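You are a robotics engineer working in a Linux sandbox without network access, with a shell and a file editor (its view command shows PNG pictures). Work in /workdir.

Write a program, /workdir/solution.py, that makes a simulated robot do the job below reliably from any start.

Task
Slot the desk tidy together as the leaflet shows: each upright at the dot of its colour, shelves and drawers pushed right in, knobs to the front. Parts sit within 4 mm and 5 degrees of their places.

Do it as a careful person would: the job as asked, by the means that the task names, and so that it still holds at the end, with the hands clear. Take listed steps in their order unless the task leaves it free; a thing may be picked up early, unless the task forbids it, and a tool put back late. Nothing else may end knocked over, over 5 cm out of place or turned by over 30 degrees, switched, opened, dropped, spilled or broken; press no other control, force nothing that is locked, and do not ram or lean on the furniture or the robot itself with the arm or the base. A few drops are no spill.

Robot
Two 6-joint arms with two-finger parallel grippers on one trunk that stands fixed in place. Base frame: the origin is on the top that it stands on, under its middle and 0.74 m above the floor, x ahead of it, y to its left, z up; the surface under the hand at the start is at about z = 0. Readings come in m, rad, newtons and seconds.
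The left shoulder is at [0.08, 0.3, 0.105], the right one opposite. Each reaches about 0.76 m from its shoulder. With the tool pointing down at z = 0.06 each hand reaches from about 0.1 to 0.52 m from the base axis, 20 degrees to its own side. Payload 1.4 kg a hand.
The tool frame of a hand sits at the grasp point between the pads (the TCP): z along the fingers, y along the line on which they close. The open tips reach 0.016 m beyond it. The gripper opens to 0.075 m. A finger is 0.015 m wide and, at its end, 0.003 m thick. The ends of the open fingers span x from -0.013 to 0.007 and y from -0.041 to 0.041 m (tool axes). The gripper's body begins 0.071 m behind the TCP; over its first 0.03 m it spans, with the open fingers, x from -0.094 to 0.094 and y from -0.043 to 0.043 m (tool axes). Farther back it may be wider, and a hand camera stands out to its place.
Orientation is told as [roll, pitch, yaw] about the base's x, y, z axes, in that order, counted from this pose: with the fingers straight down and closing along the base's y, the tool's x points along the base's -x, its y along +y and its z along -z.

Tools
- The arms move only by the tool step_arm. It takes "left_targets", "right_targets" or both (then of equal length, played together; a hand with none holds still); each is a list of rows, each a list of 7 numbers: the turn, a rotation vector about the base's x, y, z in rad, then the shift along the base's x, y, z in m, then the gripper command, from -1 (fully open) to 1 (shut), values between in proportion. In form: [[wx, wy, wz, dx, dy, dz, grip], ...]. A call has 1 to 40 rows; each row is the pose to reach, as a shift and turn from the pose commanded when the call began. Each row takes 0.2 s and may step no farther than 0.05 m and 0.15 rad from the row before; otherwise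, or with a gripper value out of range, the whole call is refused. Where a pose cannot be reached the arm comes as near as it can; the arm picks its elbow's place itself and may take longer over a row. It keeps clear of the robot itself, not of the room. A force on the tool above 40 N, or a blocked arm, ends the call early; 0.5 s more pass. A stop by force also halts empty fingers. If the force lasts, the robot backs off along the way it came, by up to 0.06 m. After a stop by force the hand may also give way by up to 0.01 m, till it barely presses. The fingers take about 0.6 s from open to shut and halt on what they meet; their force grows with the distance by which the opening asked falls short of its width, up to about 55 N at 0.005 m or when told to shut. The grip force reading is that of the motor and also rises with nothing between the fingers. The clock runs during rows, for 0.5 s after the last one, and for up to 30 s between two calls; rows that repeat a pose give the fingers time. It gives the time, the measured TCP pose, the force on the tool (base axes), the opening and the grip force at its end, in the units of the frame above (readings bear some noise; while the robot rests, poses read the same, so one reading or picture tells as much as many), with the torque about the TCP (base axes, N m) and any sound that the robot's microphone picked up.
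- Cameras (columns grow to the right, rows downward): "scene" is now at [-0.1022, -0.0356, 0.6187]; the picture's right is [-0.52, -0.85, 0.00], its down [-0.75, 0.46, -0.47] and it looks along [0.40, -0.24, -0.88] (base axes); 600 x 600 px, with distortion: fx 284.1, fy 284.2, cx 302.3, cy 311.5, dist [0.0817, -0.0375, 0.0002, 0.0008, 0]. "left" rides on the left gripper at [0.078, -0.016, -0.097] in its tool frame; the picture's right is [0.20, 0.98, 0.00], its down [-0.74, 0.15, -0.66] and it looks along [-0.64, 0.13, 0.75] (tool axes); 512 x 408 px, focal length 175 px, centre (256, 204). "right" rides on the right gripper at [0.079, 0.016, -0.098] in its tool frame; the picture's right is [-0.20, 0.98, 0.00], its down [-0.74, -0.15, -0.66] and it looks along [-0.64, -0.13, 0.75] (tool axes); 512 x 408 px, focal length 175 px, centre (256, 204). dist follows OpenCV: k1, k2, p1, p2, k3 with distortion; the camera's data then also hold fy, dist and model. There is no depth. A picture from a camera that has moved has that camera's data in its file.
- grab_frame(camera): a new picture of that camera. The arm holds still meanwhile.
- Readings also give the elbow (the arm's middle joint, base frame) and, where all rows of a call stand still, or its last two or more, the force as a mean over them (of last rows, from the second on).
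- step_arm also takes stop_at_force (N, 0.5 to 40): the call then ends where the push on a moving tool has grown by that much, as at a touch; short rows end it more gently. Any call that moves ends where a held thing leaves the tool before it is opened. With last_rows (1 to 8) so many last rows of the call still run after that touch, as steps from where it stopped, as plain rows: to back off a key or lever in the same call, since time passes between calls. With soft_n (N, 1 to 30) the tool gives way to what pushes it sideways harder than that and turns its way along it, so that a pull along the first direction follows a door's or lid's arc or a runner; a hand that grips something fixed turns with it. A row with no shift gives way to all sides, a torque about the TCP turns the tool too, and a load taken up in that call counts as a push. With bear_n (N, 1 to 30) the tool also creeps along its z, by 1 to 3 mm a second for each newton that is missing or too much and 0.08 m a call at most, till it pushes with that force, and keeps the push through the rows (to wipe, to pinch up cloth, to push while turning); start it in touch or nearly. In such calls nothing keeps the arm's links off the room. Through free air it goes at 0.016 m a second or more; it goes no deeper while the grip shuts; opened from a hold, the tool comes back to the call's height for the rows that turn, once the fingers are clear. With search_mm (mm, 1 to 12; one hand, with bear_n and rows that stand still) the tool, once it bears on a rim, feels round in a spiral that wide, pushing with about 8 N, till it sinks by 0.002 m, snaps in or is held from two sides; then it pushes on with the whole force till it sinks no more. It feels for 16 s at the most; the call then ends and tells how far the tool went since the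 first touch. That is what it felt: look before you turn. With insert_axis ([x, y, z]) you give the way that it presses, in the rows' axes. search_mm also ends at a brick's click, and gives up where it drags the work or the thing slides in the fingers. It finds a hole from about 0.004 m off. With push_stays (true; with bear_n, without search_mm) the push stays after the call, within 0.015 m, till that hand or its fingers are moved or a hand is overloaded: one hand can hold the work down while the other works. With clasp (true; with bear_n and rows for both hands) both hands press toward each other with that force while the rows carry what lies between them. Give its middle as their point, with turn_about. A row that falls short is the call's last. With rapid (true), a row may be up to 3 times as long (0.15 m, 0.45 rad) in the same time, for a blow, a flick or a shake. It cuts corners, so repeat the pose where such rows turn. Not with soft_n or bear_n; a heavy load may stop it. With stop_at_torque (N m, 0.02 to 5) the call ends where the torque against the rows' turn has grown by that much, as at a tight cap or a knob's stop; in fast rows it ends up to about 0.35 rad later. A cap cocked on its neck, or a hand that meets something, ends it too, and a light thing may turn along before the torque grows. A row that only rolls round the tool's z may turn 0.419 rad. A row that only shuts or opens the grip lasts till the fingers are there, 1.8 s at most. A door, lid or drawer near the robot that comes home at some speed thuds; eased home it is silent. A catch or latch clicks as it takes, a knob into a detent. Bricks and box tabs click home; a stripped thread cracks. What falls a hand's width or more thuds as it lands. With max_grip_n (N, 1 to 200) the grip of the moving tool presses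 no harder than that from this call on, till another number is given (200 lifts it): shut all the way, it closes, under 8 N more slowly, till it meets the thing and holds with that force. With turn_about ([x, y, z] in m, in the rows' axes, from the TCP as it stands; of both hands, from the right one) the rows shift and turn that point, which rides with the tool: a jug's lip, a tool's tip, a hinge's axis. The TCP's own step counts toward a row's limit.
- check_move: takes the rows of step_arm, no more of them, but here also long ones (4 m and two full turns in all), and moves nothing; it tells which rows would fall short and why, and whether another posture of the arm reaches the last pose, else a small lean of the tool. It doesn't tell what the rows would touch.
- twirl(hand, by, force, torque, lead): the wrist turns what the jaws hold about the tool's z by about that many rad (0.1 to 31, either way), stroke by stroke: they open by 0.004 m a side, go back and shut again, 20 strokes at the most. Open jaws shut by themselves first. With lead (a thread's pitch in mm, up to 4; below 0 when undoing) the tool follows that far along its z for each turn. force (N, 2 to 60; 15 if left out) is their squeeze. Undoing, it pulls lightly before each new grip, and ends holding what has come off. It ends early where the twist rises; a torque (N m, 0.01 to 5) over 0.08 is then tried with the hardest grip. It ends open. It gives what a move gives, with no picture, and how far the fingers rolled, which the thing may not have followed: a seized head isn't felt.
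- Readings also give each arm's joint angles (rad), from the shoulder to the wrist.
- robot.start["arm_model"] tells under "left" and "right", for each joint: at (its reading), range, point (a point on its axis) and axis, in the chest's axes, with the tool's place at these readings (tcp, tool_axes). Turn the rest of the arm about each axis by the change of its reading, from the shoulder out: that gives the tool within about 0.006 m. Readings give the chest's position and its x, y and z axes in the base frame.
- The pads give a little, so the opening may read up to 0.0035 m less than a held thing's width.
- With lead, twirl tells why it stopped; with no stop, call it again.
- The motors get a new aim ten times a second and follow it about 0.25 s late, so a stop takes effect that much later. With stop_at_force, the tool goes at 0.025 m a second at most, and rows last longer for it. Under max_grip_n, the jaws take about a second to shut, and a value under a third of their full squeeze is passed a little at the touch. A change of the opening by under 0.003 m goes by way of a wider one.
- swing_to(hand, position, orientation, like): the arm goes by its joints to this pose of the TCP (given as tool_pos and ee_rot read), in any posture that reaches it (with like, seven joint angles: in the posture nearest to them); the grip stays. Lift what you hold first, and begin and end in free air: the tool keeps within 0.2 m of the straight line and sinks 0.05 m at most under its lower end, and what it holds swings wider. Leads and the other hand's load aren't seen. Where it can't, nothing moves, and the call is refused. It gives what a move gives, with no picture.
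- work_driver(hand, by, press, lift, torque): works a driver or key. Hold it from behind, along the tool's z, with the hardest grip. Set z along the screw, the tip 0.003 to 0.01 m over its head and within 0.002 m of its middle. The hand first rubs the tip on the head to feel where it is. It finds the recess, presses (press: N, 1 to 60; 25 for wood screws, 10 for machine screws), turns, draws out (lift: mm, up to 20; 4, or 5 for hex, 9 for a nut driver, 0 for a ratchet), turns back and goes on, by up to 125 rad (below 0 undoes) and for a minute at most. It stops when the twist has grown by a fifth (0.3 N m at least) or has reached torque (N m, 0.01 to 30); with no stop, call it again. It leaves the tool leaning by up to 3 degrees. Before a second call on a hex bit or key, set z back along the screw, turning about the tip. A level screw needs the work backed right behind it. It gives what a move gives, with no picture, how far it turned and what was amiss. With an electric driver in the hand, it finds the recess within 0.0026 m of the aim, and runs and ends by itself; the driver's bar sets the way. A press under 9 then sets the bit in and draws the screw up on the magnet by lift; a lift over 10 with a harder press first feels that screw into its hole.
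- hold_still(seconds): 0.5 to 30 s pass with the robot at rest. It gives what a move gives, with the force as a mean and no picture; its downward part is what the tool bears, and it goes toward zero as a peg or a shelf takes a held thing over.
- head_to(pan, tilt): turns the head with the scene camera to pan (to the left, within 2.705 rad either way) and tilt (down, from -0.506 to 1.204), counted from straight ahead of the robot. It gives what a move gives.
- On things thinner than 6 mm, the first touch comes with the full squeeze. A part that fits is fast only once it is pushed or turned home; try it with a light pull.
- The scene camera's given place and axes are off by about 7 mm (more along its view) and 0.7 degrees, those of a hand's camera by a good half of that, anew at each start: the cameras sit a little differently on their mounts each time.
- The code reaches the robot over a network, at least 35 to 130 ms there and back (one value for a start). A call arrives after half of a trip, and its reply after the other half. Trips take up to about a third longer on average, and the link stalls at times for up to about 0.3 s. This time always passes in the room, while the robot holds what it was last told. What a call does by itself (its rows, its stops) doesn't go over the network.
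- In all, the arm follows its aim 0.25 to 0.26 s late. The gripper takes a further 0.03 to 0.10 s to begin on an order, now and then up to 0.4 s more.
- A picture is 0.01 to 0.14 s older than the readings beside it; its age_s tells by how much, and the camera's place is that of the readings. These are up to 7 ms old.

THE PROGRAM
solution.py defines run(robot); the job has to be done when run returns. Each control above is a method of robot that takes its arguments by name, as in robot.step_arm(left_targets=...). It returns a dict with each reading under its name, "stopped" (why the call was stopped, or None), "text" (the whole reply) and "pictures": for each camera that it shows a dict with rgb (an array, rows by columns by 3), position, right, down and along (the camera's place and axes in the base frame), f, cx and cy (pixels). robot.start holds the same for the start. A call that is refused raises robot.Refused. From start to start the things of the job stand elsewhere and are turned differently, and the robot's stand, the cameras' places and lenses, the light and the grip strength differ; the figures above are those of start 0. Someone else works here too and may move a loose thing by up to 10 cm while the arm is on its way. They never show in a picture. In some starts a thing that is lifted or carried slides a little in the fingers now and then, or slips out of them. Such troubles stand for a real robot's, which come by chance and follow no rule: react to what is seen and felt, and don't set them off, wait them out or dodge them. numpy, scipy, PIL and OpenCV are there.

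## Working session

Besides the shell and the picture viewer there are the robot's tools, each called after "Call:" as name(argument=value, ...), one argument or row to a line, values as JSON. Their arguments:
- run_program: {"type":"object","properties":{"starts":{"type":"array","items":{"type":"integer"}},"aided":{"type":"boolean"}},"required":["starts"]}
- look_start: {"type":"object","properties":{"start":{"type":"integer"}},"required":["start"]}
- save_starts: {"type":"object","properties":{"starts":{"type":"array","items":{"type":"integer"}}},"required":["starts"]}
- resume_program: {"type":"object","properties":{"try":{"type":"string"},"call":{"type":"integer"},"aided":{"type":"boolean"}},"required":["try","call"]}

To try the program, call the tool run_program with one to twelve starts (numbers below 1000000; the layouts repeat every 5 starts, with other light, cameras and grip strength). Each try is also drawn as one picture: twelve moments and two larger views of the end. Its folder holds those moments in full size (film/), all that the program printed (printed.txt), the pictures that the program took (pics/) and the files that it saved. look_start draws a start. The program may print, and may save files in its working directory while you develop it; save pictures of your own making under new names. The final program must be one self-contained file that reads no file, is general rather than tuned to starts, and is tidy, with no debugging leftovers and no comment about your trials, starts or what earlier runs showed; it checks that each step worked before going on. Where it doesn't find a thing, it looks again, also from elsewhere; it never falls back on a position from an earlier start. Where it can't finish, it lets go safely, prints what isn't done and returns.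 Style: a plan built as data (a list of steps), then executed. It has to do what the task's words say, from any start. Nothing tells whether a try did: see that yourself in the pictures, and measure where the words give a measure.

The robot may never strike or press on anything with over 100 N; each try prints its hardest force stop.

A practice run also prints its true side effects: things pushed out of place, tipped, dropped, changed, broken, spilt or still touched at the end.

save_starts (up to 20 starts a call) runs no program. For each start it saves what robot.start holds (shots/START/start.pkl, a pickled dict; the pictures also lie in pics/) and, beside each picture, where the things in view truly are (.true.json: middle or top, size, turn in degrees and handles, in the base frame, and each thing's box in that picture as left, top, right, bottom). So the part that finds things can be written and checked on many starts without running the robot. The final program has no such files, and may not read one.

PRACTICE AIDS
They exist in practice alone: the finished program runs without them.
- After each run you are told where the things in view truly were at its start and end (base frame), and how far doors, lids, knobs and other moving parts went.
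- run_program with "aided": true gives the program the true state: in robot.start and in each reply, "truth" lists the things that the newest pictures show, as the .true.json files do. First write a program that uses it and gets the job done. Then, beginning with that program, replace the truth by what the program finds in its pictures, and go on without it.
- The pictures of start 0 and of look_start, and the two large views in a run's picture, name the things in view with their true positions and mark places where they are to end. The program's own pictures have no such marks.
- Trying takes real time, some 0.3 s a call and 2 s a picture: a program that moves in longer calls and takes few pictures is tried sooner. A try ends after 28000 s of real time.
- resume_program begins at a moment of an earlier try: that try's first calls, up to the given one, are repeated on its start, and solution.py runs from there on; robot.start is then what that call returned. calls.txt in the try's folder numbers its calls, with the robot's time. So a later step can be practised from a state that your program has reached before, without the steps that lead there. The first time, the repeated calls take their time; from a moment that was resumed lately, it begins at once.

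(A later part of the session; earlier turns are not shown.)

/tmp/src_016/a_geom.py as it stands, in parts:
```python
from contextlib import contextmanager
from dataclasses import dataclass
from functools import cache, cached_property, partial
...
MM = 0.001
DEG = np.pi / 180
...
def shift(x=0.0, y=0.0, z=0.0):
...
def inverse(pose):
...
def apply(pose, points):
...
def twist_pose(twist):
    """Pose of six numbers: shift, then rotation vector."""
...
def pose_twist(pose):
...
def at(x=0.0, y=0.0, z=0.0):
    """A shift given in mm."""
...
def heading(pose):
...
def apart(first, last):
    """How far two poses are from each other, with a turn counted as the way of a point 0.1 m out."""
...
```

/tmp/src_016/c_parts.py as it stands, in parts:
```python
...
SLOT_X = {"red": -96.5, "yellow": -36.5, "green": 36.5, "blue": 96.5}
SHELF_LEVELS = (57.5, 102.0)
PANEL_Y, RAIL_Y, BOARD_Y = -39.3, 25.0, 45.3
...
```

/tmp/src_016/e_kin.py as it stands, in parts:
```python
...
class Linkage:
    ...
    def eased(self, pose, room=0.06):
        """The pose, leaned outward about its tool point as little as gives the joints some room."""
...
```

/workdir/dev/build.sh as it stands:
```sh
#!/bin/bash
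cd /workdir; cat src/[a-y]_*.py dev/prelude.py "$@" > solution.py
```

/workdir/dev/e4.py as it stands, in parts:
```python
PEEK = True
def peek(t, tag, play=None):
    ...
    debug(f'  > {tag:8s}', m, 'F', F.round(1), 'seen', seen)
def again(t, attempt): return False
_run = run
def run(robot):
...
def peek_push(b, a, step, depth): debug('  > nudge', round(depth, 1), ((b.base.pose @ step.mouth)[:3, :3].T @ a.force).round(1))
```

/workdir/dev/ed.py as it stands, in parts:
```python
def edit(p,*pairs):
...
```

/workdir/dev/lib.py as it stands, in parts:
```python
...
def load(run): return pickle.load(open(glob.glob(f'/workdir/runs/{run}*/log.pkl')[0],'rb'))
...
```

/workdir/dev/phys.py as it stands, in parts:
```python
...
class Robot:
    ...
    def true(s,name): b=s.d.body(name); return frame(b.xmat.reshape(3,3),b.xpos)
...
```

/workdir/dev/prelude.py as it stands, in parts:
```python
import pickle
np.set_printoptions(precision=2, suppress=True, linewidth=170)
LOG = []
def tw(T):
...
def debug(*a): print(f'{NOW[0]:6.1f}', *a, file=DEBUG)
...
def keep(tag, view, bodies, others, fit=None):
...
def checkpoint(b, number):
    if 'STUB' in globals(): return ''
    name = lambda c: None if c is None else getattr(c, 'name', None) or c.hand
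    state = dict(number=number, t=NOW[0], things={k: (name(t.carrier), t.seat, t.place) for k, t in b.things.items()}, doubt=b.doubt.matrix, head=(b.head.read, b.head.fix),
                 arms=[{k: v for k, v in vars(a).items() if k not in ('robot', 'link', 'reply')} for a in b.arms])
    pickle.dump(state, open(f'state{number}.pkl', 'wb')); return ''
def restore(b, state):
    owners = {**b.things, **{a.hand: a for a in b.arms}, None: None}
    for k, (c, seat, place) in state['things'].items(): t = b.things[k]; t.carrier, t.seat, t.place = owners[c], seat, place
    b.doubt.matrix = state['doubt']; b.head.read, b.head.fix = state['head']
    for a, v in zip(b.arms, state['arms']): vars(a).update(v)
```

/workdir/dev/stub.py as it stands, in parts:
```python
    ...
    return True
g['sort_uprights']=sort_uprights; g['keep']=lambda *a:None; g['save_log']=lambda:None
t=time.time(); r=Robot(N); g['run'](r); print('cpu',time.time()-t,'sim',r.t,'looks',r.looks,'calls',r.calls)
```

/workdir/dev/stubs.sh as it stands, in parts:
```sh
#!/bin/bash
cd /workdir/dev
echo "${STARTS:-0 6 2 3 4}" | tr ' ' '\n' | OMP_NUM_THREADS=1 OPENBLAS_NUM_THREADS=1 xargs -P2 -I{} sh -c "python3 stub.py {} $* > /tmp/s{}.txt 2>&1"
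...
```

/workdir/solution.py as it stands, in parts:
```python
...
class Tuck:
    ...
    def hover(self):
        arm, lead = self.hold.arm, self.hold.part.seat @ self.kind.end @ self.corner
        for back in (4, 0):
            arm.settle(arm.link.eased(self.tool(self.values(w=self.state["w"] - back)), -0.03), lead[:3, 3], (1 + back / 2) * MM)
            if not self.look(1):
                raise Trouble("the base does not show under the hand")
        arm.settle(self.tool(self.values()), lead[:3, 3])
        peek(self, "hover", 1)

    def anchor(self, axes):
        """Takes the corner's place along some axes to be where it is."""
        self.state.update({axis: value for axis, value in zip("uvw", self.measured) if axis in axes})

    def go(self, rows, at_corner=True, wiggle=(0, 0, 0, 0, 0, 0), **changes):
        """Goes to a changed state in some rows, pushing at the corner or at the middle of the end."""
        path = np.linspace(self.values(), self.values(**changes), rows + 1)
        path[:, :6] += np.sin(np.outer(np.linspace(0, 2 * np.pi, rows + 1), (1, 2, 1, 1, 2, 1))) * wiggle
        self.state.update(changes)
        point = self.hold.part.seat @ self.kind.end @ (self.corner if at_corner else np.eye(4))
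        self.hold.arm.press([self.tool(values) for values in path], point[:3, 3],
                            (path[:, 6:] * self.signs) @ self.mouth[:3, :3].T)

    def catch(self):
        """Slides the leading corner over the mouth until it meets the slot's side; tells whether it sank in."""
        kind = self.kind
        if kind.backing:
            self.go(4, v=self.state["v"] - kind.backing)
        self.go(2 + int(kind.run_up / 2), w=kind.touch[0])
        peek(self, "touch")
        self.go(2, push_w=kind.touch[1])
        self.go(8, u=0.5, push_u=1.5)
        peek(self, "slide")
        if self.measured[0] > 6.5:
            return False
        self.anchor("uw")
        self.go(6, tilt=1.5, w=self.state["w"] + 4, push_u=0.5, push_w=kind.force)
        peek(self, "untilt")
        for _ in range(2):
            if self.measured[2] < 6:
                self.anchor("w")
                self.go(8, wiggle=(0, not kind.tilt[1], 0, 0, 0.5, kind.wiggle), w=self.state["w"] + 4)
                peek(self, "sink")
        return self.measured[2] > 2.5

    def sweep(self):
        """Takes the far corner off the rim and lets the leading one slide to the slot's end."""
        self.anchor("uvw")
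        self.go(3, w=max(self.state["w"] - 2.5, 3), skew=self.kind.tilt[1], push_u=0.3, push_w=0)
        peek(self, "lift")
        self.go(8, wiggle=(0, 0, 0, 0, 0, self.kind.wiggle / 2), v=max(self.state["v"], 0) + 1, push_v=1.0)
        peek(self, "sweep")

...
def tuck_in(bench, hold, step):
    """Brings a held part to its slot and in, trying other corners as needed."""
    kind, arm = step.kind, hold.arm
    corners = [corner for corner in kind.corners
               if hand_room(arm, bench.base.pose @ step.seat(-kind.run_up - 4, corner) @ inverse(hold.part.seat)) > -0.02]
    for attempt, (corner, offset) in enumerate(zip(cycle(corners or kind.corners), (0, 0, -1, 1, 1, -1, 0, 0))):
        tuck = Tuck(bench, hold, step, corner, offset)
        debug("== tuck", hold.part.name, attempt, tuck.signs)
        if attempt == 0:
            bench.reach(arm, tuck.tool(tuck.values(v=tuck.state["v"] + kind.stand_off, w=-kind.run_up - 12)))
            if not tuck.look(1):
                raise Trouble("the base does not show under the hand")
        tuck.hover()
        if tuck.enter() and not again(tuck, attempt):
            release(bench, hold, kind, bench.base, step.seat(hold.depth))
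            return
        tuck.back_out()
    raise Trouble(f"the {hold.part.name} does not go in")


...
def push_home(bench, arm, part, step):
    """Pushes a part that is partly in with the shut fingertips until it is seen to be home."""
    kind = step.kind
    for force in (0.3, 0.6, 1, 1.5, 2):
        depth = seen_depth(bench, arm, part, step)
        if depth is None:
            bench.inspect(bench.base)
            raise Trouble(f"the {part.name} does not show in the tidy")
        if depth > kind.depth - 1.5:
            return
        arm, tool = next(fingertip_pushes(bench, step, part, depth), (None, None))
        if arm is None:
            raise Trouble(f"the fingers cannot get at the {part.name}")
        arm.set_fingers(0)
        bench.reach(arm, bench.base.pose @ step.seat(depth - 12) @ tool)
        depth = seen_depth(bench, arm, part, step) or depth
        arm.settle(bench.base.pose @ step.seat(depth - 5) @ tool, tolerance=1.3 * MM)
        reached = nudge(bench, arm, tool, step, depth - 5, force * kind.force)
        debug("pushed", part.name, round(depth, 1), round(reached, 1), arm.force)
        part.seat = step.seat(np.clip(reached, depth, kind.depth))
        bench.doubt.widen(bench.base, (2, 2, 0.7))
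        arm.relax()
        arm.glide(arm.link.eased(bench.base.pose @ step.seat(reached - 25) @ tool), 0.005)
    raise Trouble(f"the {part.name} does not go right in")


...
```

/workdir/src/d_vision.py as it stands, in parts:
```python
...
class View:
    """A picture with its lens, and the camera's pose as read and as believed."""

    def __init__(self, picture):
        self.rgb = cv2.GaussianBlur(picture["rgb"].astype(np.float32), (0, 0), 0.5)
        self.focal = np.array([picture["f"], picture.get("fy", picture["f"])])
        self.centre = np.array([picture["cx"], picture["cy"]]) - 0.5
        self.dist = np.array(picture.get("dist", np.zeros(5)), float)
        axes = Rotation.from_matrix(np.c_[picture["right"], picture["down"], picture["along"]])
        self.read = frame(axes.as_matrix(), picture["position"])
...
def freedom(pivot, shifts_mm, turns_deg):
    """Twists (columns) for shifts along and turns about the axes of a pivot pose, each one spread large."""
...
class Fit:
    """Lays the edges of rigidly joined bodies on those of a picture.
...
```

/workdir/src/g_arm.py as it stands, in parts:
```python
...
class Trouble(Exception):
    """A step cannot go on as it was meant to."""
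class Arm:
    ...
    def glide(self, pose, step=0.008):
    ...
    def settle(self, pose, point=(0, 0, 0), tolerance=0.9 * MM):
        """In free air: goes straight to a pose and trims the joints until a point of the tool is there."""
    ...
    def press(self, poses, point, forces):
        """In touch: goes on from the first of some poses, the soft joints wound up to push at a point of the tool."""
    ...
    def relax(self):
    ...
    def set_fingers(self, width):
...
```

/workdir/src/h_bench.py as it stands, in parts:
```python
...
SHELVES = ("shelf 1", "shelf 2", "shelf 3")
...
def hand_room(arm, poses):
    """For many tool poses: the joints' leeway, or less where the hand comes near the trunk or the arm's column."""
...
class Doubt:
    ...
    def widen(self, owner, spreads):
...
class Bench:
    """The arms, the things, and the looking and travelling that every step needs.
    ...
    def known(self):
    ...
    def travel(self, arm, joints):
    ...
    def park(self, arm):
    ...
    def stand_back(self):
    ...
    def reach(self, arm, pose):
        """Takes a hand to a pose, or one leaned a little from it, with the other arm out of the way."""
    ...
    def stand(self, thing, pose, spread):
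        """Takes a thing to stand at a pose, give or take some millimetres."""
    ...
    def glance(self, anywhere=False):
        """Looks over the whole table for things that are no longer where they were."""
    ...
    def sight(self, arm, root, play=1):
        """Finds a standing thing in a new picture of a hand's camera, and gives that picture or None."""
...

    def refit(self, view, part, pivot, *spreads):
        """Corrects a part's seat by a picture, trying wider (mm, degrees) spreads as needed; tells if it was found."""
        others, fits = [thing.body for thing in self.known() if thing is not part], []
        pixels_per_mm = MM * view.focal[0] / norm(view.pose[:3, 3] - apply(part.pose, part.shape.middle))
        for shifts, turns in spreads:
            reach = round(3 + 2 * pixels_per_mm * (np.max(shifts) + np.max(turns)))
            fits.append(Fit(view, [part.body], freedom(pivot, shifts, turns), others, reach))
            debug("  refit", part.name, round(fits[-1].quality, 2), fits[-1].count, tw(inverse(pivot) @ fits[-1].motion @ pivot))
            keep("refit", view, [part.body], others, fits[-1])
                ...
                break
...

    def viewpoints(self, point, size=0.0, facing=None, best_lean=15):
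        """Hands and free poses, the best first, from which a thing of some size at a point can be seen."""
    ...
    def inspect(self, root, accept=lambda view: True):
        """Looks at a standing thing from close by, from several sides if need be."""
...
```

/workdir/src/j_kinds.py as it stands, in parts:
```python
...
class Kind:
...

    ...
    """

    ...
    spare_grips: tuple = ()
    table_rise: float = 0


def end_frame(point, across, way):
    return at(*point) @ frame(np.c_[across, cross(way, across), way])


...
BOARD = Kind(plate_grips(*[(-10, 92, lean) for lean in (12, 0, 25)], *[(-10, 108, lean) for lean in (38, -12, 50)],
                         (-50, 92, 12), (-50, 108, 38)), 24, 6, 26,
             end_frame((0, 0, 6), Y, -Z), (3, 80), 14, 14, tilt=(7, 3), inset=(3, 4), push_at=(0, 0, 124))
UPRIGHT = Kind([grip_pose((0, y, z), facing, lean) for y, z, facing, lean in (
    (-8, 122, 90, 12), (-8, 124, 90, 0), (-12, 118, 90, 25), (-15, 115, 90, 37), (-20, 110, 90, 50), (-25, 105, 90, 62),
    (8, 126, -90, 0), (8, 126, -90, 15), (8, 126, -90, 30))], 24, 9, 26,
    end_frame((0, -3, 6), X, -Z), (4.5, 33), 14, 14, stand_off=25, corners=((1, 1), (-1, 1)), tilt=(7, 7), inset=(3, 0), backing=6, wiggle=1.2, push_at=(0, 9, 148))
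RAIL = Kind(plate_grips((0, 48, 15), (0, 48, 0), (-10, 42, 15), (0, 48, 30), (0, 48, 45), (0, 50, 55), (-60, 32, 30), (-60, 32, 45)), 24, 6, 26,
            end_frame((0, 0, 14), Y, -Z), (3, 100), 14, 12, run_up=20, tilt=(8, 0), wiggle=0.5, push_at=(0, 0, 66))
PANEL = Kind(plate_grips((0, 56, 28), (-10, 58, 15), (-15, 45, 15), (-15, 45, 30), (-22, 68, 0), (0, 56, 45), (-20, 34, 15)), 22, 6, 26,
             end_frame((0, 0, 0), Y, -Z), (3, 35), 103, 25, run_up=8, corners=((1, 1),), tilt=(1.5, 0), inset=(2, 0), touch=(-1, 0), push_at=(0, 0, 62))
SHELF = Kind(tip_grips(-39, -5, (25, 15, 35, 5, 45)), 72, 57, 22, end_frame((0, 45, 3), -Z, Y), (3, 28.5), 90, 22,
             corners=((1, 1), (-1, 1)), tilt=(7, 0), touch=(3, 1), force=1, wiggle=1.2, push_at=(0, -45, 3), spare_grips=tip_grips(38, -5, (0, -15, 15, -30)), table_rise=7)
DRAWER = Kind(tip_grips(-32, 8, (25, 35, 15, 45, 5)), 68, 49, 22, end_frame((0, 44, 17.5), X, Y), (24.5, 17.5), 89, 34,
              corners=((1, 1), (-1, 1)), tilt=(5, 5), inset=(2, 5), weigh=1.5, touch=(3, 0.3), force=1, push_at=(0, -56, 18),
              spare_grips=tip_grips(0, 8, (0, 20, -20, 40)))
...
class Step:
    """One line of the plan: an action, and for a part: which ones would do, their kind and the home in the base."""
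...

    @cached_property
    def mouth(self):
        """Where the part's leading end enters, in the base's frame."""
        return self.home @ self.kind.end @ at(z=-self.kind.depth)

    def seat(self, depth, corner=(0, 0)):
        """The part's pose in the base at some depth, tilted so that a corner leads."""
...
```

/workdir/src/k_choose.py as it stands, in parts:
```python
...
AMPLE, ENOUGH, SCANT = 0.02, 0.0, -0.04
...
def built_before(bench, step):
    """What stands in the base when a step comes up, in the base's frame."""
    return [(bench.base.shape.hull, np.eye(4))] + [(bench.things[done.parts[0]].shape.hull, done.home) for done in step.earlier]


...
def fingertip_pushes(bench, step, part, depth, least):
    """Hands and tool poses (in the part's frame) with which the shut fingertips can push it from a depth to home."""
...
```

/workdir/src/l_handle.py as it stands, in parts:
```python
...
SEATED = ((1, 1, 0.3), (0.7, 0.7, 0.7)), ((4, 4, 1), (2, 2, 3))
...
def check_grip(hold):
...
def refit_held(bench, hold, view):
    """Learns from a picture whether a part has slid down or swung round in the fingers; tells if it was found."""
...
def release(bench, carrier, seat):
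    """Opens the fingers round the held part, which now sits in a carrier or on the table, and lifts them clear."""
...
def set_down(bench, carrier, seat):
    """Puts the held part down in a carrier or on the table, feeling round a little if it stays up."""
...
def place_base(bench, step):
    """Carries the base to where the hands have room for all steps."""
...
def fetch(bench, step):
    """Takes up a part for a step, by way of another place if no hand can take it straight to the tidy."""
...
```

```bash
cd /workdir; cat > src/m_tuck.py <<'EOF'
# ---------------------------------------------------------------- fitting a part

class Tuck:
    """Works the held part into its slot, tilted so that one corner goes in first and finds the walls.

    The state tells where that corner is from its place at the mouth (u across, v along, w inward; mm), how the
    part is turned about it (degrees), and how it pushes (N). u and v count toward the walls at that corner.
    """

    def __init__(self, bench, step, corner, offset):
        self.bench, self.hold, self.step, self.kind = bench, bench.hold, step, step.kind
        self.signs = np.array([*corner, 1])
        self.turn_signs = np.array([corner[1], -corner[0], -corner[0] * corner[1]]) * DEG
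        self.corner = at(*np.multiply(self.kind.half, corner))
        self.state = dict(u=-self.kind.inset[0], v=offset - self.kind.inset[1], w=-self.kind.run_up,
                          skew=self.kind.tilt[1], tilt=self.kind.tilt[0], yaw=0, push_u=0, push_v=0, push_w=0)

    @property
    def mouth(self):
        return self.bench.base.pose @ self.step.mouth @ self.corner

    @property
    def measured(self):
        twist = pose_twist(inverse(self.mouth) @ self.hold.part.pose @ self.kind.end @ self.corner)
        return np.r_[twist[:3] * self.signs / MM, twist[3:] / self.turn_signs]

    @property
    def depth(self):
        return self.step.depth_of(inverse(self.bench.base.pose) @ self.hold.part.pose)

    def is_astray(self, slack=0):
        """Whether the leading corner is so far aside that it cannot be in the slot."""
        u, v, w = self.measured[:3]
        return abs(u) > 4.5 + slack or (abs(v) > 6.5 + slack and w > 9)

    def tool(self, values):
        pose = twist_pose(np.r_[values[:3] * self.signs * MM, values[3:6] * self.turn_signs])
        return self.mouth @ pose @ inverse(self.hold.part.seat @ self.kind.end @ self.corner)

    def values(self, **changes):
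        return np.array(list({**self.state, **changes}.values()), float)

    def look(self, play):
        """Finds the base and the held part in a new picture; tells whether the base showed."""
        view = self.bench.sight(self.hold.arm, self.bench.base, play)
        check_grip(self.hold)
        if view:
            refit_held(self.bench, self.hold, view)
        return bool(view)

    def approach(self):
        """Brings the part near its slot, following the base if that has been moved."""
        for _ in range(3):
            expected = self.bench.base.pose
            near = self.values(v=self.state["v"] + self.kind.stand_off, w=self.state["w"] - 12)
            self.bench.reach(self.hold.arm, self.tool(near))
            if not self.look(1):
                break
            if apart(expected, self.bench.base.pose) < 0.03:
                return
        raise Trouble("the base is not under the hand")

    def hover(self):
        arm, lead = self.hold.arm, self.hold.part.seat @ self.kind.end @ self.corner
        for back in (4, 0):
            pose = arm.link.eased(self.tool(self.values(w=self.state["w"] - back)), -0.03)
            arm.settle(pose, lead[:3, 3], (1 + back / 2) * MM)
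            if not self.look(1):
                raise Trouble("the base does not show under the hand")
        arm.settle(self.tool(self.values()), lead[:3, 3])
        peek(self, "hover", 1)

    def anchor(self, axes):
        """Takes the corner's place along some axes to be where it is."""
        self.state.update({axis: value for axis, value in zip("uvw", self.measured) if axis in axes})

    def go(self, rows, at_corner=True, wiggle=(0, 0, 0, 0, 0, 0), **changes):
        """Goes to a changed state in some rows, pushing at the corner or at the middle of the end."""
        path = np.linspace(self.values(), self.values(**changes), rows + 1)
        path[:, :6] += np.sin(np.outer(np.linspace(0, 2 * np.pi, rows + 1), (1, 2, 1, 1, 2, 1))) * wiggle
        self.state.update(changes)
        point = self.hold.part.seat @ self.kind.end @ (self.corner if at_corner else np.eye(4))
        self.hold.arm.press([self.tool(values) for values in path], point[:3, 3],
                            (path[:, 6:] * self.signs) @ self.mouth[:3, :3].T)

    def catch(self):
        """Slides the leading corner over the mouth until it meets the slot's side; tells whether it sank in."""
        kind = self.kind
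        if kind.backing:
            self.go(4, v=self.state["v"] - kind.backing)
        self.go(2 + int(kind.run_up / 2), w=kind.touch[0])
        peek(self, "touch")
        self.go(2, push_w=kind.touch[1])
        self.go(8, u=0.5, push_u=1.5, v=0 if kind.weigh else self.state["v"], push_v=kind.weigh)
        peek(self, "slide")
        if self.is_astray(2):
            return False
        self.anchor("uvw" if kind.weigh else "uw")
        self.go(6, tilt=1.5, w=self.state["w"] + 4, push_u=0.5, push_v=kind.weigh / 2, push_w=kind.force)
        peek(self, "untilt")
        for _ in range(2):
            if self.measured[2] < 6:
                self.anchor("w")
                self.go(8, wiggle=(0, not kind.tilt[1], 0, 0, 0.5, kind.wiggle), w=self.state["w"] + 4)
                peek(self, "sink")
        return self.measured[2] > 2.5

    def sweep(self):
        """Takes the far corner off the rim and lets the leading one slide to the slot's end."""
        self.anchor("uvw")
        self.go(3, w=max(self.state["w"] - 2.5, 3), skew=self.kind.tilt[1], push_u=0.3, push_w=0)
        peek(self, "lift")
        self.go(8, wiggle=(0, 0, 0, 0, 0, self.kind.wiggle / 2), v=max(self.state["v"], 0) + 1, push_v=1.0)
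        peek(self, "sweep")

    def work_in(self):
        """Pushes the part on as deep as it is to be held, rocking it where it sticks."""
        kind, goal, stalls = self.kind, self.hold.depth, 0
        while stalls < 3:
            before = self.depth
            self.anchor("uvw")
            w = min(self.state["w"] + max(3.5, 0.3 * self.state["w"]), goal + 2)
            skew = kind.tilt[1] * np.interp(w, (4.5, 8, 14), (1, 0.55, 0))
            rock = np.array((0, 0.5 * (skew == 0), 0, 0.3, 0.4, kind.wiggle)) * (0.7 + 0.5 * stalls)
            self.go(8, False, rock, w=w, skew=skew, tilt=0, push_u=0, push_v=0.8 * (skew > 0),
                    push_w=kind.force * (1 + 0.5 * stalls))
            peek(self, "work in")
            if self.depth > goal - 1 or self.is_astray(1.5):
                return
            stalls = stalls + 1 if self.depth < before + 1 else 0

    def enter(self):
        """Tells whether the part went in, and shows in its slot deep enough to be let go."""
        if not self.catch():
            return False
        for _ in range(2):
            if self.kind.tilt[1] and not self.kind.weigh and self.depth < 10:
                self.sweep()
            self.work_in()
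            self.look(3)
            peek(self, "check", 0)
            if self.is_astray() or self.measured[2] < 2.5:
                break
            if self.depth > self.kind.least_hold - 3.5:
                return True
        return False

    def back_out(self):
        arm, way = self.hold.arm, max(self.measured[2], 0) + self.kind.run_up + 4
        arm.relax()
        arm.glide(arm.link.eased(shift(*self.mouth[:3, 2] * -way * MM) @ arm.pose, -0.03), 0.003)
        self.bench.doubt.widen(self.bench.base, (2, 2, 0.7))


def tuck_in(bench, step):
    """Brings the held part to its slot and in, trying other corners as needed, and lets it go."""
    kind, hold = step.kind, bench.hold
    corners = [corner for corner in kind.corners if
               hand_room(hold.arm, bench.base.pose @ step.seat(-kind.run_up - 4, corner) @ inverse(hold.part.seat)) > -0.02]
    tucks = [Tuck(bench, step, *choice) for choice in zip(cycle(corners or kind.corners), (0, 0, -1, 1, 1, -1, 0, 0))]
    tucks[0].approach()
    for tuck in tucks:
        debug("== tuck", hold.part.name, tucks.index(tuck), tuck.signs)
        try:
            tuck.hover()
            if tuck.enter():
                break
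        except Trouble:
            debug("tuck trouble", sys.exc_info()[1])
            check_grip(hold)
        tuck.back_out()
    else:
        raise Trouble(f"the {hold.part.name} does not go in")
    bench.fitted[step] = hold.part
    release(bench, bench.base, step.seat(min(tuck.depth, kind.depth)))


def depth_in_picture(bench, view, step):
    """The share that is found of those edges of a fitted part that tell its depth, and the depth that suits best."""
    kind, part, base, found = step.kind, bench.fitted[step], bench.base.pose, [(0.0, 0.0)]
    others = [thing.body for thing in bench.known() if thing is not part]
    onward = shift(*(inverse(view.pose) @ base @ step.mouth)[:3, 2] * MM)
    for start in np.arange(kind.depth, kind.least_hold - 14, -5):
        pose = base @ step.seat(start)
        fit = Fit(view, [(part.shape, pose)], freedom(pose @ kind.end, (0.5, 0.5, 2), (0.8, 0.8, 0.4)), others, 4, ShadedOutline)
        if fit.count:
            telling = fit.outline.weight * np.minimum(np.abs(fit.outline.travel(onward)) / 0.35, 1)
            depth = step.depth_of(inverse(base) @ fit.motion @ pose)
            expected = abs(depth - step.depth_of(part.seat)) < 4
            found.append((fit.match @ telling / (telling.sum() + 2) + 0.04 * expected, depth))
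    keep("depth", view, [(part.shape, base @ step.home)], others)
    debug("seen", part.name, "believed", round(step.depth_of(part.seat) - kind.depth, 1), [(round(q, 2), round(d - kind.depth, 1)) for q, d in sorted(found)[:-5:-1]])
    return max(found)


def measure_depth(bench, step, first_view):
    """Looks from the front how deep a fitted part sits, from several places if need be."""
    kind, part = step.kind, bench.fitted[step]
    front = bench.viewpoints(apply(part.pose, np.multiply(kind.push_at, MM)), 0, heading(bench.base.pose) + np.pi / 2,
                             15 if kind.slides_level else 40)
    for arm, pose in islice(cycle(islice(front, 3)), first_view, first_view + 3):
        bench.reach(arm, pose)
        view = bench.sight(arm, bench.base)
        quality, depth = depth_in_picture(bench, view, step) if view else (0, 0)
        if quality > 0.33:
            part.seat = step.seat(min(depth, kind.depth))
            return depth
    raise Trouble(f"the {part.name} does not show in the tidy")


def push_on(bench, step, goal, force):
    """Pushes a fitted part toward a depth with shaking fingertips, never far ahead of it; gives the depth they reach."""
    kind, part, base = step.kind, bench.fitted[step], bench.base
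    start = step.depth_of(part.seat)
    arm, tool = next(fingertip_pushes(bench, step, part, start, SCANT), (None, None))
    if arm is None:
        raise Trouble(f"the fingers cannot get at the {part.name}")
    tips = inverse(kind.end) @ tool @ at(z=16)

    def reached():
        return (apply(inverse(base.pose @ step.mouth) @ arm.pose, 16 * MM * Z) - tips[:3, 3])[2] / MM

    arm.set_fingers(0)
    bench.reach(arm, base.pose @ step.seat(start - 12) @ tool)
    bench.sight(arm, base)
    arm.settle(base.pose @ step.seat(start - 5) @ tool, tolerance=1.3 * MM)
    mouth, phase, stalls = base.pose @ step.mouth, np.linspace(0, 2 * np.pi, 9), 0
    while stalls < 2 and (depth := reached()) < goal + 0.5:
        shake = (0.6 + stalls) * np.c_[np.sin(2 * phase), np.sin(phase)]
        poses = [mouth @ at(*place) @ tips @ at(z=-16) for place in np.c_[shake, np.linspace(depth, min(depth + 9, goal), 9)]]
        arm.press(poses, 16 * MM * Z, [mouth[:3, 2] * force] * 9)
        stalls = stalls + 1 if reached() < depth + 2 else 0
        peek_push(bench, arm, step, reached())
    part.seat = step.seat(np.clip(reached(), start, kind.depth))
    bench.doubt.widen(base, (2, 2, 0.7))
    bench.sight(arm, base, 3)
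    depth = reached()
    debug("pushed", part.name, round(start - kind.depth, 1), round(depth - kind.depth, 1), arm.force)
    arm.relax()
    arm.glide(arm.link.eased(base.pose @ step.seat(depth - 20) @ tool), 0.005)
    return depth


def push_home(bench, step):
    """Makes sure that a fitted part is right in, pushing harder as needed.

    Each time that the fingertips get all the way, a picture that shows the part a little short counts for less.
    """
    kind, slack = step.kind, 2.2
    for turn_number, (beyond, force) in enumerate(((-0.5, 0.3), (1, 0.6), (2, 1), (3, 1.5), (4, 2))):
        if measure_depth(bench, step, turn_number) > kind.depth - slack:
            return
        if push_on(bench, step, kind.depth + beyond, force * kind.force) > kind.depth - 1.5:
            slack += 5
    raise Trouble(f"the {bench.fitted[step].name} does not go right in")


def fit_part(bench, step):
    bench.glance()
    if step not in bench.fitted:
        if bench.hold is None:
            fetch(bench, step)
        tuck_in(bench, step)
    push_home(bench, step)
    bench.stand_back()


def check_slides(bench, step):
    """Sees that no shelf or drawer has crept out again, and takes the hands clear."""
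    for done in FITTINGS:
        if done.kind.slides_level:
            push_home(bench, done)
    bench.stand_back()


EOF
cat > src/n_run.py <<'EOF'
# ---------------------------------------------------------------- the plan

def fitting(title, parts, kind, home):
    return Step(title, fit_part, parts, kind, home)


FITTINGS = [
    fitting("stand the back board in the base", ("back board",), BOARD, at(y=BOARD_Y)),
    *[fitting(f"stand the {colour} upright at its dot", (colour + " upright",), UPRIGHT, at(x)) for colour, x in SLOT_X.items()],
    fitting("slot the panda rail over the uprights", ("panda rail",), RAIL, at(0, RAIL_Y, 120)),
    fitting("slide the lemon panel down the middle", ("lemon panel",), PANEL, at(0, PANEL_Y, 20)),
    fitting("push in the left shelf", SHELVES, SHELF, at(-66.5, -3, SHELF_LEVELS[0] + 0.3)),
    fitting("push in the lower right shelf", SHELVES, SHELF, at(66.5, -3, SHELF_LEVELS[0] + 0.3)),
    fitting("push in the upper right shelf", SHELVES, SHELF, at(66.5, -3, SHELF_LEVELS[1] + 0.3)),
    fitting("push in the pink drawer", ("pink drawer",), DRAWER, at(-66.5, -3, 20)),
    fitting("push in the mint drawer", ("mint drawer",), DRAWER, at(66.5, -3, 20)),
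    fitting("push in the purple drawer", ("purple drawer",), DRAWER, at(66.5, -3, SHELF_LEVELS[0] + 6.1)),
]

PLAN = [
    Step("find the parts", survey),
    Step("set the base down within reach", place_base),
    *FITTINGS,
    Step("check the shelves and drawers", check_slides),
]


# ---------------------------------------------------------------- carrying it out

def seek(bench, part):
    """Finds a part that has left the fingers: where it came from, or else standing on the table."""
    if part.carrier is not None:
        with suppress(Trouble):
            return bench.inspect(part.root, lambda view: bench.refit(view, part, *SEATED))
        bench.stand(part, part.pose, 60)
    bench.stand_back()
    bench.glance(anywhere=True)
    return bench.inspect(part)


def recover(bench, step):
    """After trouble: gets hands and things into a state from which a step can begin anew."""
    hold = bench.hold
    if hold is not None and not hold.is_firm:
        release(bench, *hold.origin)
        seek(bench, hold.part)
    if bench.hold is not None and hold.part is bench.base:
        set_down(bench, *hold.origin)
    bench.stand_back()
    if step is FITTINGS[0] and bench.hold is None and not bench.fitted:
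        place_base(bench, step)


def attempt(bench, step):
    for tries_left in (2, 1, 0):
        try:
            return step.action(bench, step)
        except Trouble as trouble:
            if not tries_left:
                raise
            print(f"Trying again to {step.title}: {trouble}.")
            debug("TROUBLE", trouble)
            recover(bench, step)


def let_go(bench):
    """Puts back what a hand still holds, and takes both hands clear."""
    with suppress(Trouble):
        if bench.hold is not None:
            (set_down if bench.hold.is_firm else release)(bench, *bench.hold.origin)
    for arm in bench.arms:
        with suppress(Trouble):
            bench.park(arm)


def run(robot):
    bench = Bench(robot)
    for number, step in enumerate(PLAN):
        try:
            debug("STEP", number, step.title, checkpoint(bench, number))
            attempt(bench, step)
        except Trouble as trouble:
            let_go(bench)
            print(f"Stopped: {trouble}. Not done:", "; ".join(step.title for step in PLAN[number:]))
            return
    print("The desk tidy is together.")
EOF
cat > /tmp/e2.py <<'EOF'
import sys; sys.path.insert(0,'/workdir/dev')
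from ed import edit
edit('src/a_geom.py',('from contextlib import contextmanager\n','from contextlib import contextmanager, suppress\n'))
edit('src/h_bench.py',
('''    def refit(self, view, part, pivot, *spreads):''','''    def refit(self, view, part, *spreads):'''),
('''[part.body], freedom(pivot, shifts, turns), others, reach))''','''[part.body], freedom(part.pose, shifts, turns), others, reach))'''),
('''tw(inverse(pivot) @ fits[-1].motion @ pivot))''','''tw(inverse(part.pose) @ fits[-1].motion @ part.pose))'''))
edit('src/j_kinds.py',
('''    table_rise: float = 0
''','''    table_rise: float = 0

    @property
    def slides_level(self):
        return abs(self.end[2, 2]) < 0.5
'''),
('''    @cached_property
    def earlier(self):
        """The steps that have put their parts in before this one."""
        return [step for step in PLAN[:PLAN.index(self)] if step.parts]
''','''    def depth_of(self, seat):
        """How far in the middle of the leading end is, for a pose of the part in the base."""
        return (inverse(self.mouth) @ seat @ self.kind.end)[2, 3] / MM
'''))
edit('src/k_choose.py',
('''    return [(bench.base.shape.hull, np.eye(4))] + [(bench.things[done.parts[0]].shape.hull, done.home) for done in step.earlier]
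''','''    earlier = [(bench.things[done.parts[0]].shape.hull, done.home) for done in FITTINGS[:FITTINGS.index(step)]]
    return [(bench.base.shape.hull, np.eye(4)), *earlier]
'''))
edit('dev/prelude.py',('import pickle\n','import pickle, sys\n'),
("doubt=b.doubt.matrix, head","fitted={PLAN.index(s): p.name for s, p in b.fitted.items()}, doubt=b.doubt.matrix, head"),
("    b.doubt.matrix = state['doubt'];","    b.fitted = {PLAN[k]: b.things[p] for k, p in state['fitted'].items()}\n    b.doubt.matrix = state['doubt'];"))
edit('dev/e4.py',('def again(t, attempt): return False\n',''),('PEEK = True','PEEK = False'))
edit('dev/stub.py',
("g['sort_uprights']=sort_uprights;","""def enter(t):
    t.hold.arm.settle(t.tool(t.values(u=0,v=0,skew=0,tilt=0))); t.hold.arm.settle(t.tool(t.values(u=0,v=0,skew=0,tilt=0,w=t.hold.depth))); return True
Tuck.enter=enter
g['depth_in_picture']=lambda b,v,st:(.9,st.kind.depth if st.kind is PANEL else st.depth_of(b.fitted[st].seat))
g['sort_uprights']=sort_uprights;"""))
EOF
python3 /tmp/e2.py; dev/build.sh dev/e4.py; cat > dev/holds.sh <<'EOF'
#!/bin/bash
for n in ${STARTS:-0 6 2 3 4}; do echo "== $n"; grep -E "hold |stopover|push [lr]|STEP|rehears|TROUBLE|trouble" /tmp/s$n.txt | awk '/STEP 2/{o=1} o' | grep -v STEP | sed 's/\[ */[/g; s/ *\]/]/g; s/  */ /g' | cut -c1-130 | awk '{$1="";print}' | sed 's/hold .* \([a-z]* [a-z0-9]*\) \(left\|right\) \([0-9]*\) /\1 \2 g\3 /; s/\(push [a-z]* [0-9.]*\).*/\1/' | tr '\n' ';' | cut -c1-1700; echo; done
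EOF
chmod +x dev/holds.sh; time dev/stubs.sh; dev/holds.sh
```

```text
--- 0: poses tried 60
  31.8 base pose [ 295.  -294.     0.    -0.    -0.  -127.5] -0.008 0.011 [0.23 0.25 0.23 0.2  0.17 0.12 0.19 0.25 0.01 0.01 0.25 0.01 0.01]
Stopped: there is no place for the base at which the hands reach all parts. Not done: set the base down within reach; stand the back board in the base
cpu 66.41663646697998 sim 31.799999999999997 looks 3 calls 9
--- 6: poses tried 1
  36.0 base pose [325.  147.    0.    0.    0.  -52.5] 0.128 0.021 [0.15 0.22 0.23 0.23 0.23 0.07 0.14 0.11 0.16 0.11 0.08 0.25 0.25]
The desk tidy is together.
cpu 24.691040992736816 sim 1195.0000000000016 looks 151 calls 433
--- 2: poses tried 1
  36.6 base pose [325. 104.   0.   0.   0. -75.] 0.134 0.017 [0.12 0.22 0.15 0.23 0.22 0.08 0.16 0.21 0.21 0.21 0.13 0.09 0.24]
The desk tidy is together.
cpu 24.14939308166504 sim 1194.2000000000028 looks 156 calls 434
--- 3: poses tried 1
  36.2 base pose [310.  144.    0.    0.    0.  -67.5] 0.157 0.031 [0.1  0.22 0.11 0.23 0.23 0.1  0.18 0.22 0.24 0.25 0.13 0.1  0.25]
The desk tidy is together.
cpu 25.101799726486206 sim 1214.0000000000027 looks 156 calls 441
--- 4: poses tried 3
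  37.6 base pose [325.  90.   0.   0.   0. -75.] 0.072 0.037 [0.19 0.22 0.06 0.21 0.21 0.18 0.25 0.21 0.25 0.25 0.1  0.19 0.25]
The desk tidy is together.
cpu 27.225037097930908 sim 1217.800000000003 looks 151 calls 428
== 0

== 6
 back board left g0 14 0.15; red upright right g4 14 0.22; yellow upright right g3 14 0.22; green upright right g2 14 0.23; blue upright right g2 14 0.23; panda rail left g4 14 0.07; lemon panel left g2 84 0.14; shelf 1 left g1 42 0.09; push right 0.31; shelf 2 left g1 42 0.09; stopover shelf 2 left 0.05 [162.46 462.16 14. 0. 0. -69.]; shelf 2 left g1 42 0.09; push right 0.33; shelf 3 left g3 62 0.1; stopover shelf 3 left 0.07 [162.46 462.16 14. 0. 0. -69.]; shelf 3 left g3 62 0.1; push right 0.33; pink drawer right g0 40 0.18; stopover pink drawer right 0.17 [210. -180. 0. -0. -0. -135.]; pink drawer right g0 40 0.18; push right 0.3; mint drawer right g0 40 0.25; push right 0.31; purple drawer right g0 56 0.25; push right 0.33;

== 2
 back board left g0 14 0.12; red upright right g4 14 0.22; yellow upright right g3 14 0.15; green upright right g2 14 0.23; blue upright right g2 14 0.22; panda rail left g6 14 0.08; lemon panel left g4 56 0.16; shelf 1 left g0 58 0.21; push left 0.33; shelf 2 left g0 58 0.21; stopover shelf 2 left 0.16 [232.33 453.67 14. 0. 0. -85.]; shelf 2 left g0 58 0.21; push left 0.33; shelf 3 left g0 72 0.21; stopover shelf 3 left 0.16 [232.33 453.67 14. 0. 0. -85.]; shelf 3 left g0 72 0.21; push left 0.33; pink drawer right g0 40 0.25; stopover pink drawer right 0.23 [330. -360. 0. 0. 0. -45.]; pink drawer right g0 40 0.25; push right 0.31; mint drawer left g3 68 0.17; stopover mint drawer right 0.15 [210. -340. 0. -0. -0. -135.]; mint drawer left g3 68 0.17; push left 0.33; purple drawer right g0 56 0.24; push left 0.33;

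== 3
 back board left g0 14 0.1; red upright right g4 14 0.22; yellow upright right g3 14 0.11; green upright right g2 14 0.23; blue upright right g2 14 0.23; panda rail left g6 14 0.1; lemon panel left g4 56 0.18; shelf 1 left g1 42 0.22; push right 0.31; shelf 2 left g0 58 0.24; stopover shelf 2 left 0.23 [203.2 490.74 14. 0. 0. -77.]; shelf 2 left g0 58 0.24; push right 0.33; shelf 3 left g0 72 0.25; stopover shelf 3 left 0.23 [203.2 490.74 14. 0. 0. -77.]; shelf 3 left g0 72 0.25; push right 0.33; pink drawer right g0 40 0.25; stopover pink drawer right 0.22 [310. -280. 0. -0. -0. -135.]; pink drawer right g0 40 0.25; push right 0.31; mint drawer right g0 40 0.22; stopover mint drawer right 0.18 [210. -420. 0. 0. 0. -45.]; mint drawer right g0 40 0.22; push right 0.3; purple drawer right g0 56 0.25; push right 0.32;

== 4
 back board left g0 14 0.19; red upright right g4 14 0.22; yellow upright right g2 14 0.06; green upright right g2 14 0.21; blue upright right g0 14 0.21; panda rail left g6 14 0.18; lemon panel left g0 76 0.25; shelf 1 left g1 42 0.21; push right 0.31; shelf 2 left g0 58 0.25; stopover shelf 2 left 0.22 [208.79 471.38 14. -0. -0. -101.]; shelf 2 left g0 58 0.25; push left 0.33; shelf 3 left g0 72 0.25; stopover shelf 3 left 0.21 [208.79 471.38 14. -0. -0. -101.]; shelf 3 left g0 72 0.25; push left 0.33; pink drawer right g0 40 0.22; stopover pink drawer right 0.22 [290. -260. 0. -0. -0. -135.]; pink drawer right g0 40 0.22; push right 0.31; mint drawer right g0 40 0.19; push left 0.31; purple drawer right g0 56 0.25; push left 0.33;

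real	1m34.654s
user	2m46.199s
sys	0m2.194s
```

```bash
cd /workdir; ls shots; python3 - <<'EOF'
import json,glob
for s in sorted(glob.glob('/workdir/shots/*/'),key=lambda p:int(p.split('/')[-2])):
    out={}
    for f in glob.glob(s+'pics/*.true.json'):
        d=json.load(open(f)); 
        L=d if isinstance(d,list) else d.get('things',d)
        for t in L:
            if 'leaflet' in t['name'] or 'tidy base' in t['name']: out[t['name'][10:]]=(t.get('centre'),t.get('size'),t.get('turn_deg',t.get('turn')))
    print(s.split('/')[-2],out)
EOF
grep -E "base pose|rehearsal" /tmp/s0.txt | head -42 | sed 's/\[ */[/g; s/ *\]/]/g; s/  */ /g' | cut -c1-170; grep -E "base pose" runs/016_start0/debug.txt
```

```text
0
11
12
13
14
16
17
18
19
2
3
4
6
7
8
9
0 {'base': ([0.257, -0.309, 0.01], [0.222, 0.116, 0.02], None)}
2 {'base': ([0.248, 0.089, 0.01], [0.222, 0.116, 0.02], None)}
3 {'base': ([0.247, 0.114, 0.01], [0.222, 0.116, 0.02], None)}
4 {'base': ([0.259, 0.105, 0.01], [0.222, 0.116, 0.02], None), 'leaflet': ([0.61, 0.181, 0.133], [0.42, 0.193, 0.265], None)}
6 {'base': ([0.297, 0.102, 0.01], [0.222, 0.116, 0.02], None)}
7 {'base': ([0.248, 0.089, 0.01], [0.222, 0.116, 0.02], None)}
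8 {'base': ([0.247, 0.114, 0.01], [0.222, 0.116, 0.02], None)}
9 {'base': ([0.259, 0.105, 0.01], [0.222, 0.116, 0.02], None), 'leaflet': ([0.61, 0.181, 0.133], [0.42, 0.193, 0.265], None)}
11 {'base': ([0.297, 0.102, 0.01], [0.222, 0.116, 0.02], None)}
12 {'base': ([0.248, 0.089, 0.01], [0.222, 0.116, 0.02], None)}
13 {'base': ([0.247, 0.114, 0.01], [0.222, 0.116, 0.02], None)}
14 {'base': ([0.259, 0.105, 0.01], [0.222, 0.116, 0.02], None), 'leaflet': ([0.61, 0.181, 0.133], [0.42, 0.193, 0.265], None)}
16 {'base': ([0.297, 0.102, 0.01], [0.222, 0.116, 0.02], None)}
17 {'base': ([0.248, 0.089, 0.01], [0.222, 0.116, 0.02], None)}
18 {'base': ([0.247, 0.114, 0.01], [0.222, 0.116, 0.02], None)}
19 {'base': ([0.259, 0.105, 0.01], [0.222, 0.116, 0.02], None), 'leaflet': ([0.61, 0.181, 0.133], [0.42, 0.193, 0.265], None)}
 27.4 base pose [295. -339. 0. -0. -0. -150.] 0.081 0.021 [0.23 0.25 0.23 0.25 0.17 0.19 0.14 0.25 0.1 0.09 0.25 0.08 0.09]
 27.4 rehearsal fails push in the upper right shelf [295. -339. 0. -0. -0. -150.]
 27.4 base pose [310. -324. 0. -0. -0. -142.5] 0.077 0.013 [0.23 0.25 0.23 0.25 0.2 0.2 0.21 0.25 0.1 0.11 0.25 0.08 0.1]
 27.4 rehearsal fails push in the purple drawer [310. -324. 0. -0. -0. -142.5]
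 27.4 base pose [265. -324. 0. -0. -0. -150.] 0.077 0.03 [0.18 0.25 0.23 0.2 0.07 0.11 0.11 0.23 0.13 0.1 0.25 0.08 0.08]
 27.4 rehearsal fails push in the upper right shelf [265. -324. 0. -0. -0. -150.]
 27.4 base pose [280. -294. 0. -0. -0. -142.5] 0.068 0.016 [0.23 0.25 0.23 0.2 0.16 0.17 0.11 0.23 0.11 0.13 0.25 0.07 0.08]
 27.4 rehearsal fails push in the upper right shelf [280. -294. 0. -0. -0. -142.5]
 27.4 base pose [310. -309. 0. -0. -0. -135.] 0.054 0.011 [0.23 0.25 0.23 0.23 0.19 0.2 0.23 0.25 0.08 0.08 0.25 0.08 0.06]
 27.4 rehearsal fails push in the lower right shelf [310. -309. 0. -0. -0. -135.]
 27.4 base pose [265. -294. 0. -0. -0. -150.] 0.053 0.017 [0.15 0.24 0.23 0.2 0.07 0.16 0.11 0.23 0.12 0.12 0.22 0.08 0.06]
 27.4 rehearsal fails push in the upper right shelf [265. -294. 0. -0. -0. -150.]
 27.4 base pose [250. -309. 0. -0. -0. -142.5] 0.02 0.011 [0.14 0.25 0.23 0.17 0.04 0.08 0.1 0.23 0.09 0.05 0.25 0.07 0.07]
 27.4 rehearsal fails push in the upper right shelf [250. -309. 0. -0. -0. -142.5]
 27.4 base pose [325. -309. 0. -0. -0. -120.] -0.001 0.012 [0.23 0.25 0.23 0.24 0.2 -0. 0.14 0.23 0. 0.08 0.2 -0.03 -0.03]
 27.4 rehearsal fails slot the panda rail over the uprights [325. -309. 0. -0. -0. -120.]
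 27.4 base pose [280. -324. 0. -0. -0. -142.5] -0.006 0.027 [0.23 0.25 0.23 0.2 0.16 0.17 0.11 0.25 0.06 0.01 0.24 0.07 -0.01]
 27.4 rehearsal fails push in the upper right shelf [280. -324. 0. -0. -0. -142.5]
 27.4 base pose [295. -294. 0. -0. -0. -127.5] -0.008 0.011 [0.23 0.25 0.23 0.2 0.17 0.12 0.19 0.25 0.01 0.01 0.25 0.01 0.01]
 27.4 rehearsal fails push in the lower right shelf [295. -294. 0. -0. -0. -127.5]
 27.4 base pose [295. -339. 0. -0. -0. -150.] 0.081 0.021 [0.23 0.25 0.23 0.25 0.17 0.19 0.14 0.25 0.1 0.09 0.25 0.08 0.09]
 27.4 rehearsal fails push in the upper right shelf [295. -339. 0. -0. -0. -150.]
 27.4 base pose [310. -324. 0. -0. -0. -142.5] 0.077 0.013 [0.23 0.25 0.23 0.25 0.2 0.2 0.21 0.25 0.1 0.11 0.25 0.08 0.1]
 27.4 rehearsal fails push in the purple drawer [310. -324. 0. -0. -0. -142.5]
 27.4 base pose [265. -324. 0. -0. -0. -150.] 0.077 0.03 [0.18 0.25 0.23 0.2 0.07 0.11 0.11 0.23 0.13 0.1 0.25 0.08 0.08]
 27.4 rehearsal fails push in the upper right shelf [265. -324. 0. -0. -0. -150.]
 27.4 base pose [280. -294. 0. -0. -0. -142.5] 0.068 0.016 [0.23 0.25 0.23 0.2 0.16 0.17 0.11 0.23 0.11 0.13 0.25 0.07 0.08]
 27.4 rehearsal fails push in the upper right shelf [280. -294. 0. -0. -0. -142.5]
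 27.4 base pose [310. -309. 0. -0. -0. -135.] 0.054 0.011 [0.23 0.25 0.23 0.23 0.19 0.2 0.23 0.25 0.08 0.08 0.25 0.08 0.06]
 27.4 rehearsal fails push in the lower right shelf [310. -309. 0. -0. -0. -135.]
 27.4 base pose [265. -294. 0. -0. -0. -150.] 0.053 0.017 [0.15 0.24 0.23 0.2 0.07 0.16 0.11 0.23 0.12 0.12 0.22 0.08 0.06]
 27.4 rehearsal fails push in the upper right shelf [265. -294. 0. -0. -0. -150.]
 27.4 base pose [250. -309. 0. -0. -0. -142.5] 0.02 0.011 [0.14 0.25 0.23 0.17 0.04 0.08 0.1 0.23 0.09 0.05 0.25 0.07 0.07]
 27.4 rehearsal fails push in the upper right shelf [250. -309. 0. -0. -0. -142.5]
 27.4 base pose [325. -309. 0. -0. -0. -120.] -0.001 0.012 [0.23 0.25 0.23 0.24 0.2 -0. 0.14 0.23 0. 0.08 0.2 -0.03 -0.03]
 27.4 rehearsal fails slot the panda rail over the uprights [325. -309. 0. -0. -0. -120.]
 27.4 base pose [280. -324. 0. -0. -0. -142.5] -0.006 0.027 [0.23 0.25 0.23 0.2 0.16 0.17 0.11 0.25 0.06 0.01 0.24 0.07 -0.01]
 27.4 rehearsal fails push in the upper right shelf [280. -324. 0. -0. -0. -142.5]
 27.4 base pose [295. -294. 0. -0. -0. -127.5] -0.008 0.011 [0.23 0.25 0.23 0.2 0.17 0.12 0.19 0.25 0.01 0.01 0.25 0.01 0.01]
 27.4 rehearsal fails push in the lower right shelf [295. -294. 0. -0. -0. -127.5]
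 31.8 base pose [295. -339. 0. -0. -0. -150.] 0.081 0.021 [0.23 0.25 0.23 0.25 0.17 0.19 0.14 0.25 0.1 0.09 0.25 0.08 0.09]
 31.8 rehearsal fails push in the upper right shelf [295. -339. 0. -0. -0. -150.]
  61.1 base pose [ 310.   -323.64    0.     -0.     -0.   -150.  ] 0.118 0.011 [0.23 0.24 0.23 0.25 0.2  0.2  0.22 0.25 0.16 0.14 0.25 0.13 0.15]
```

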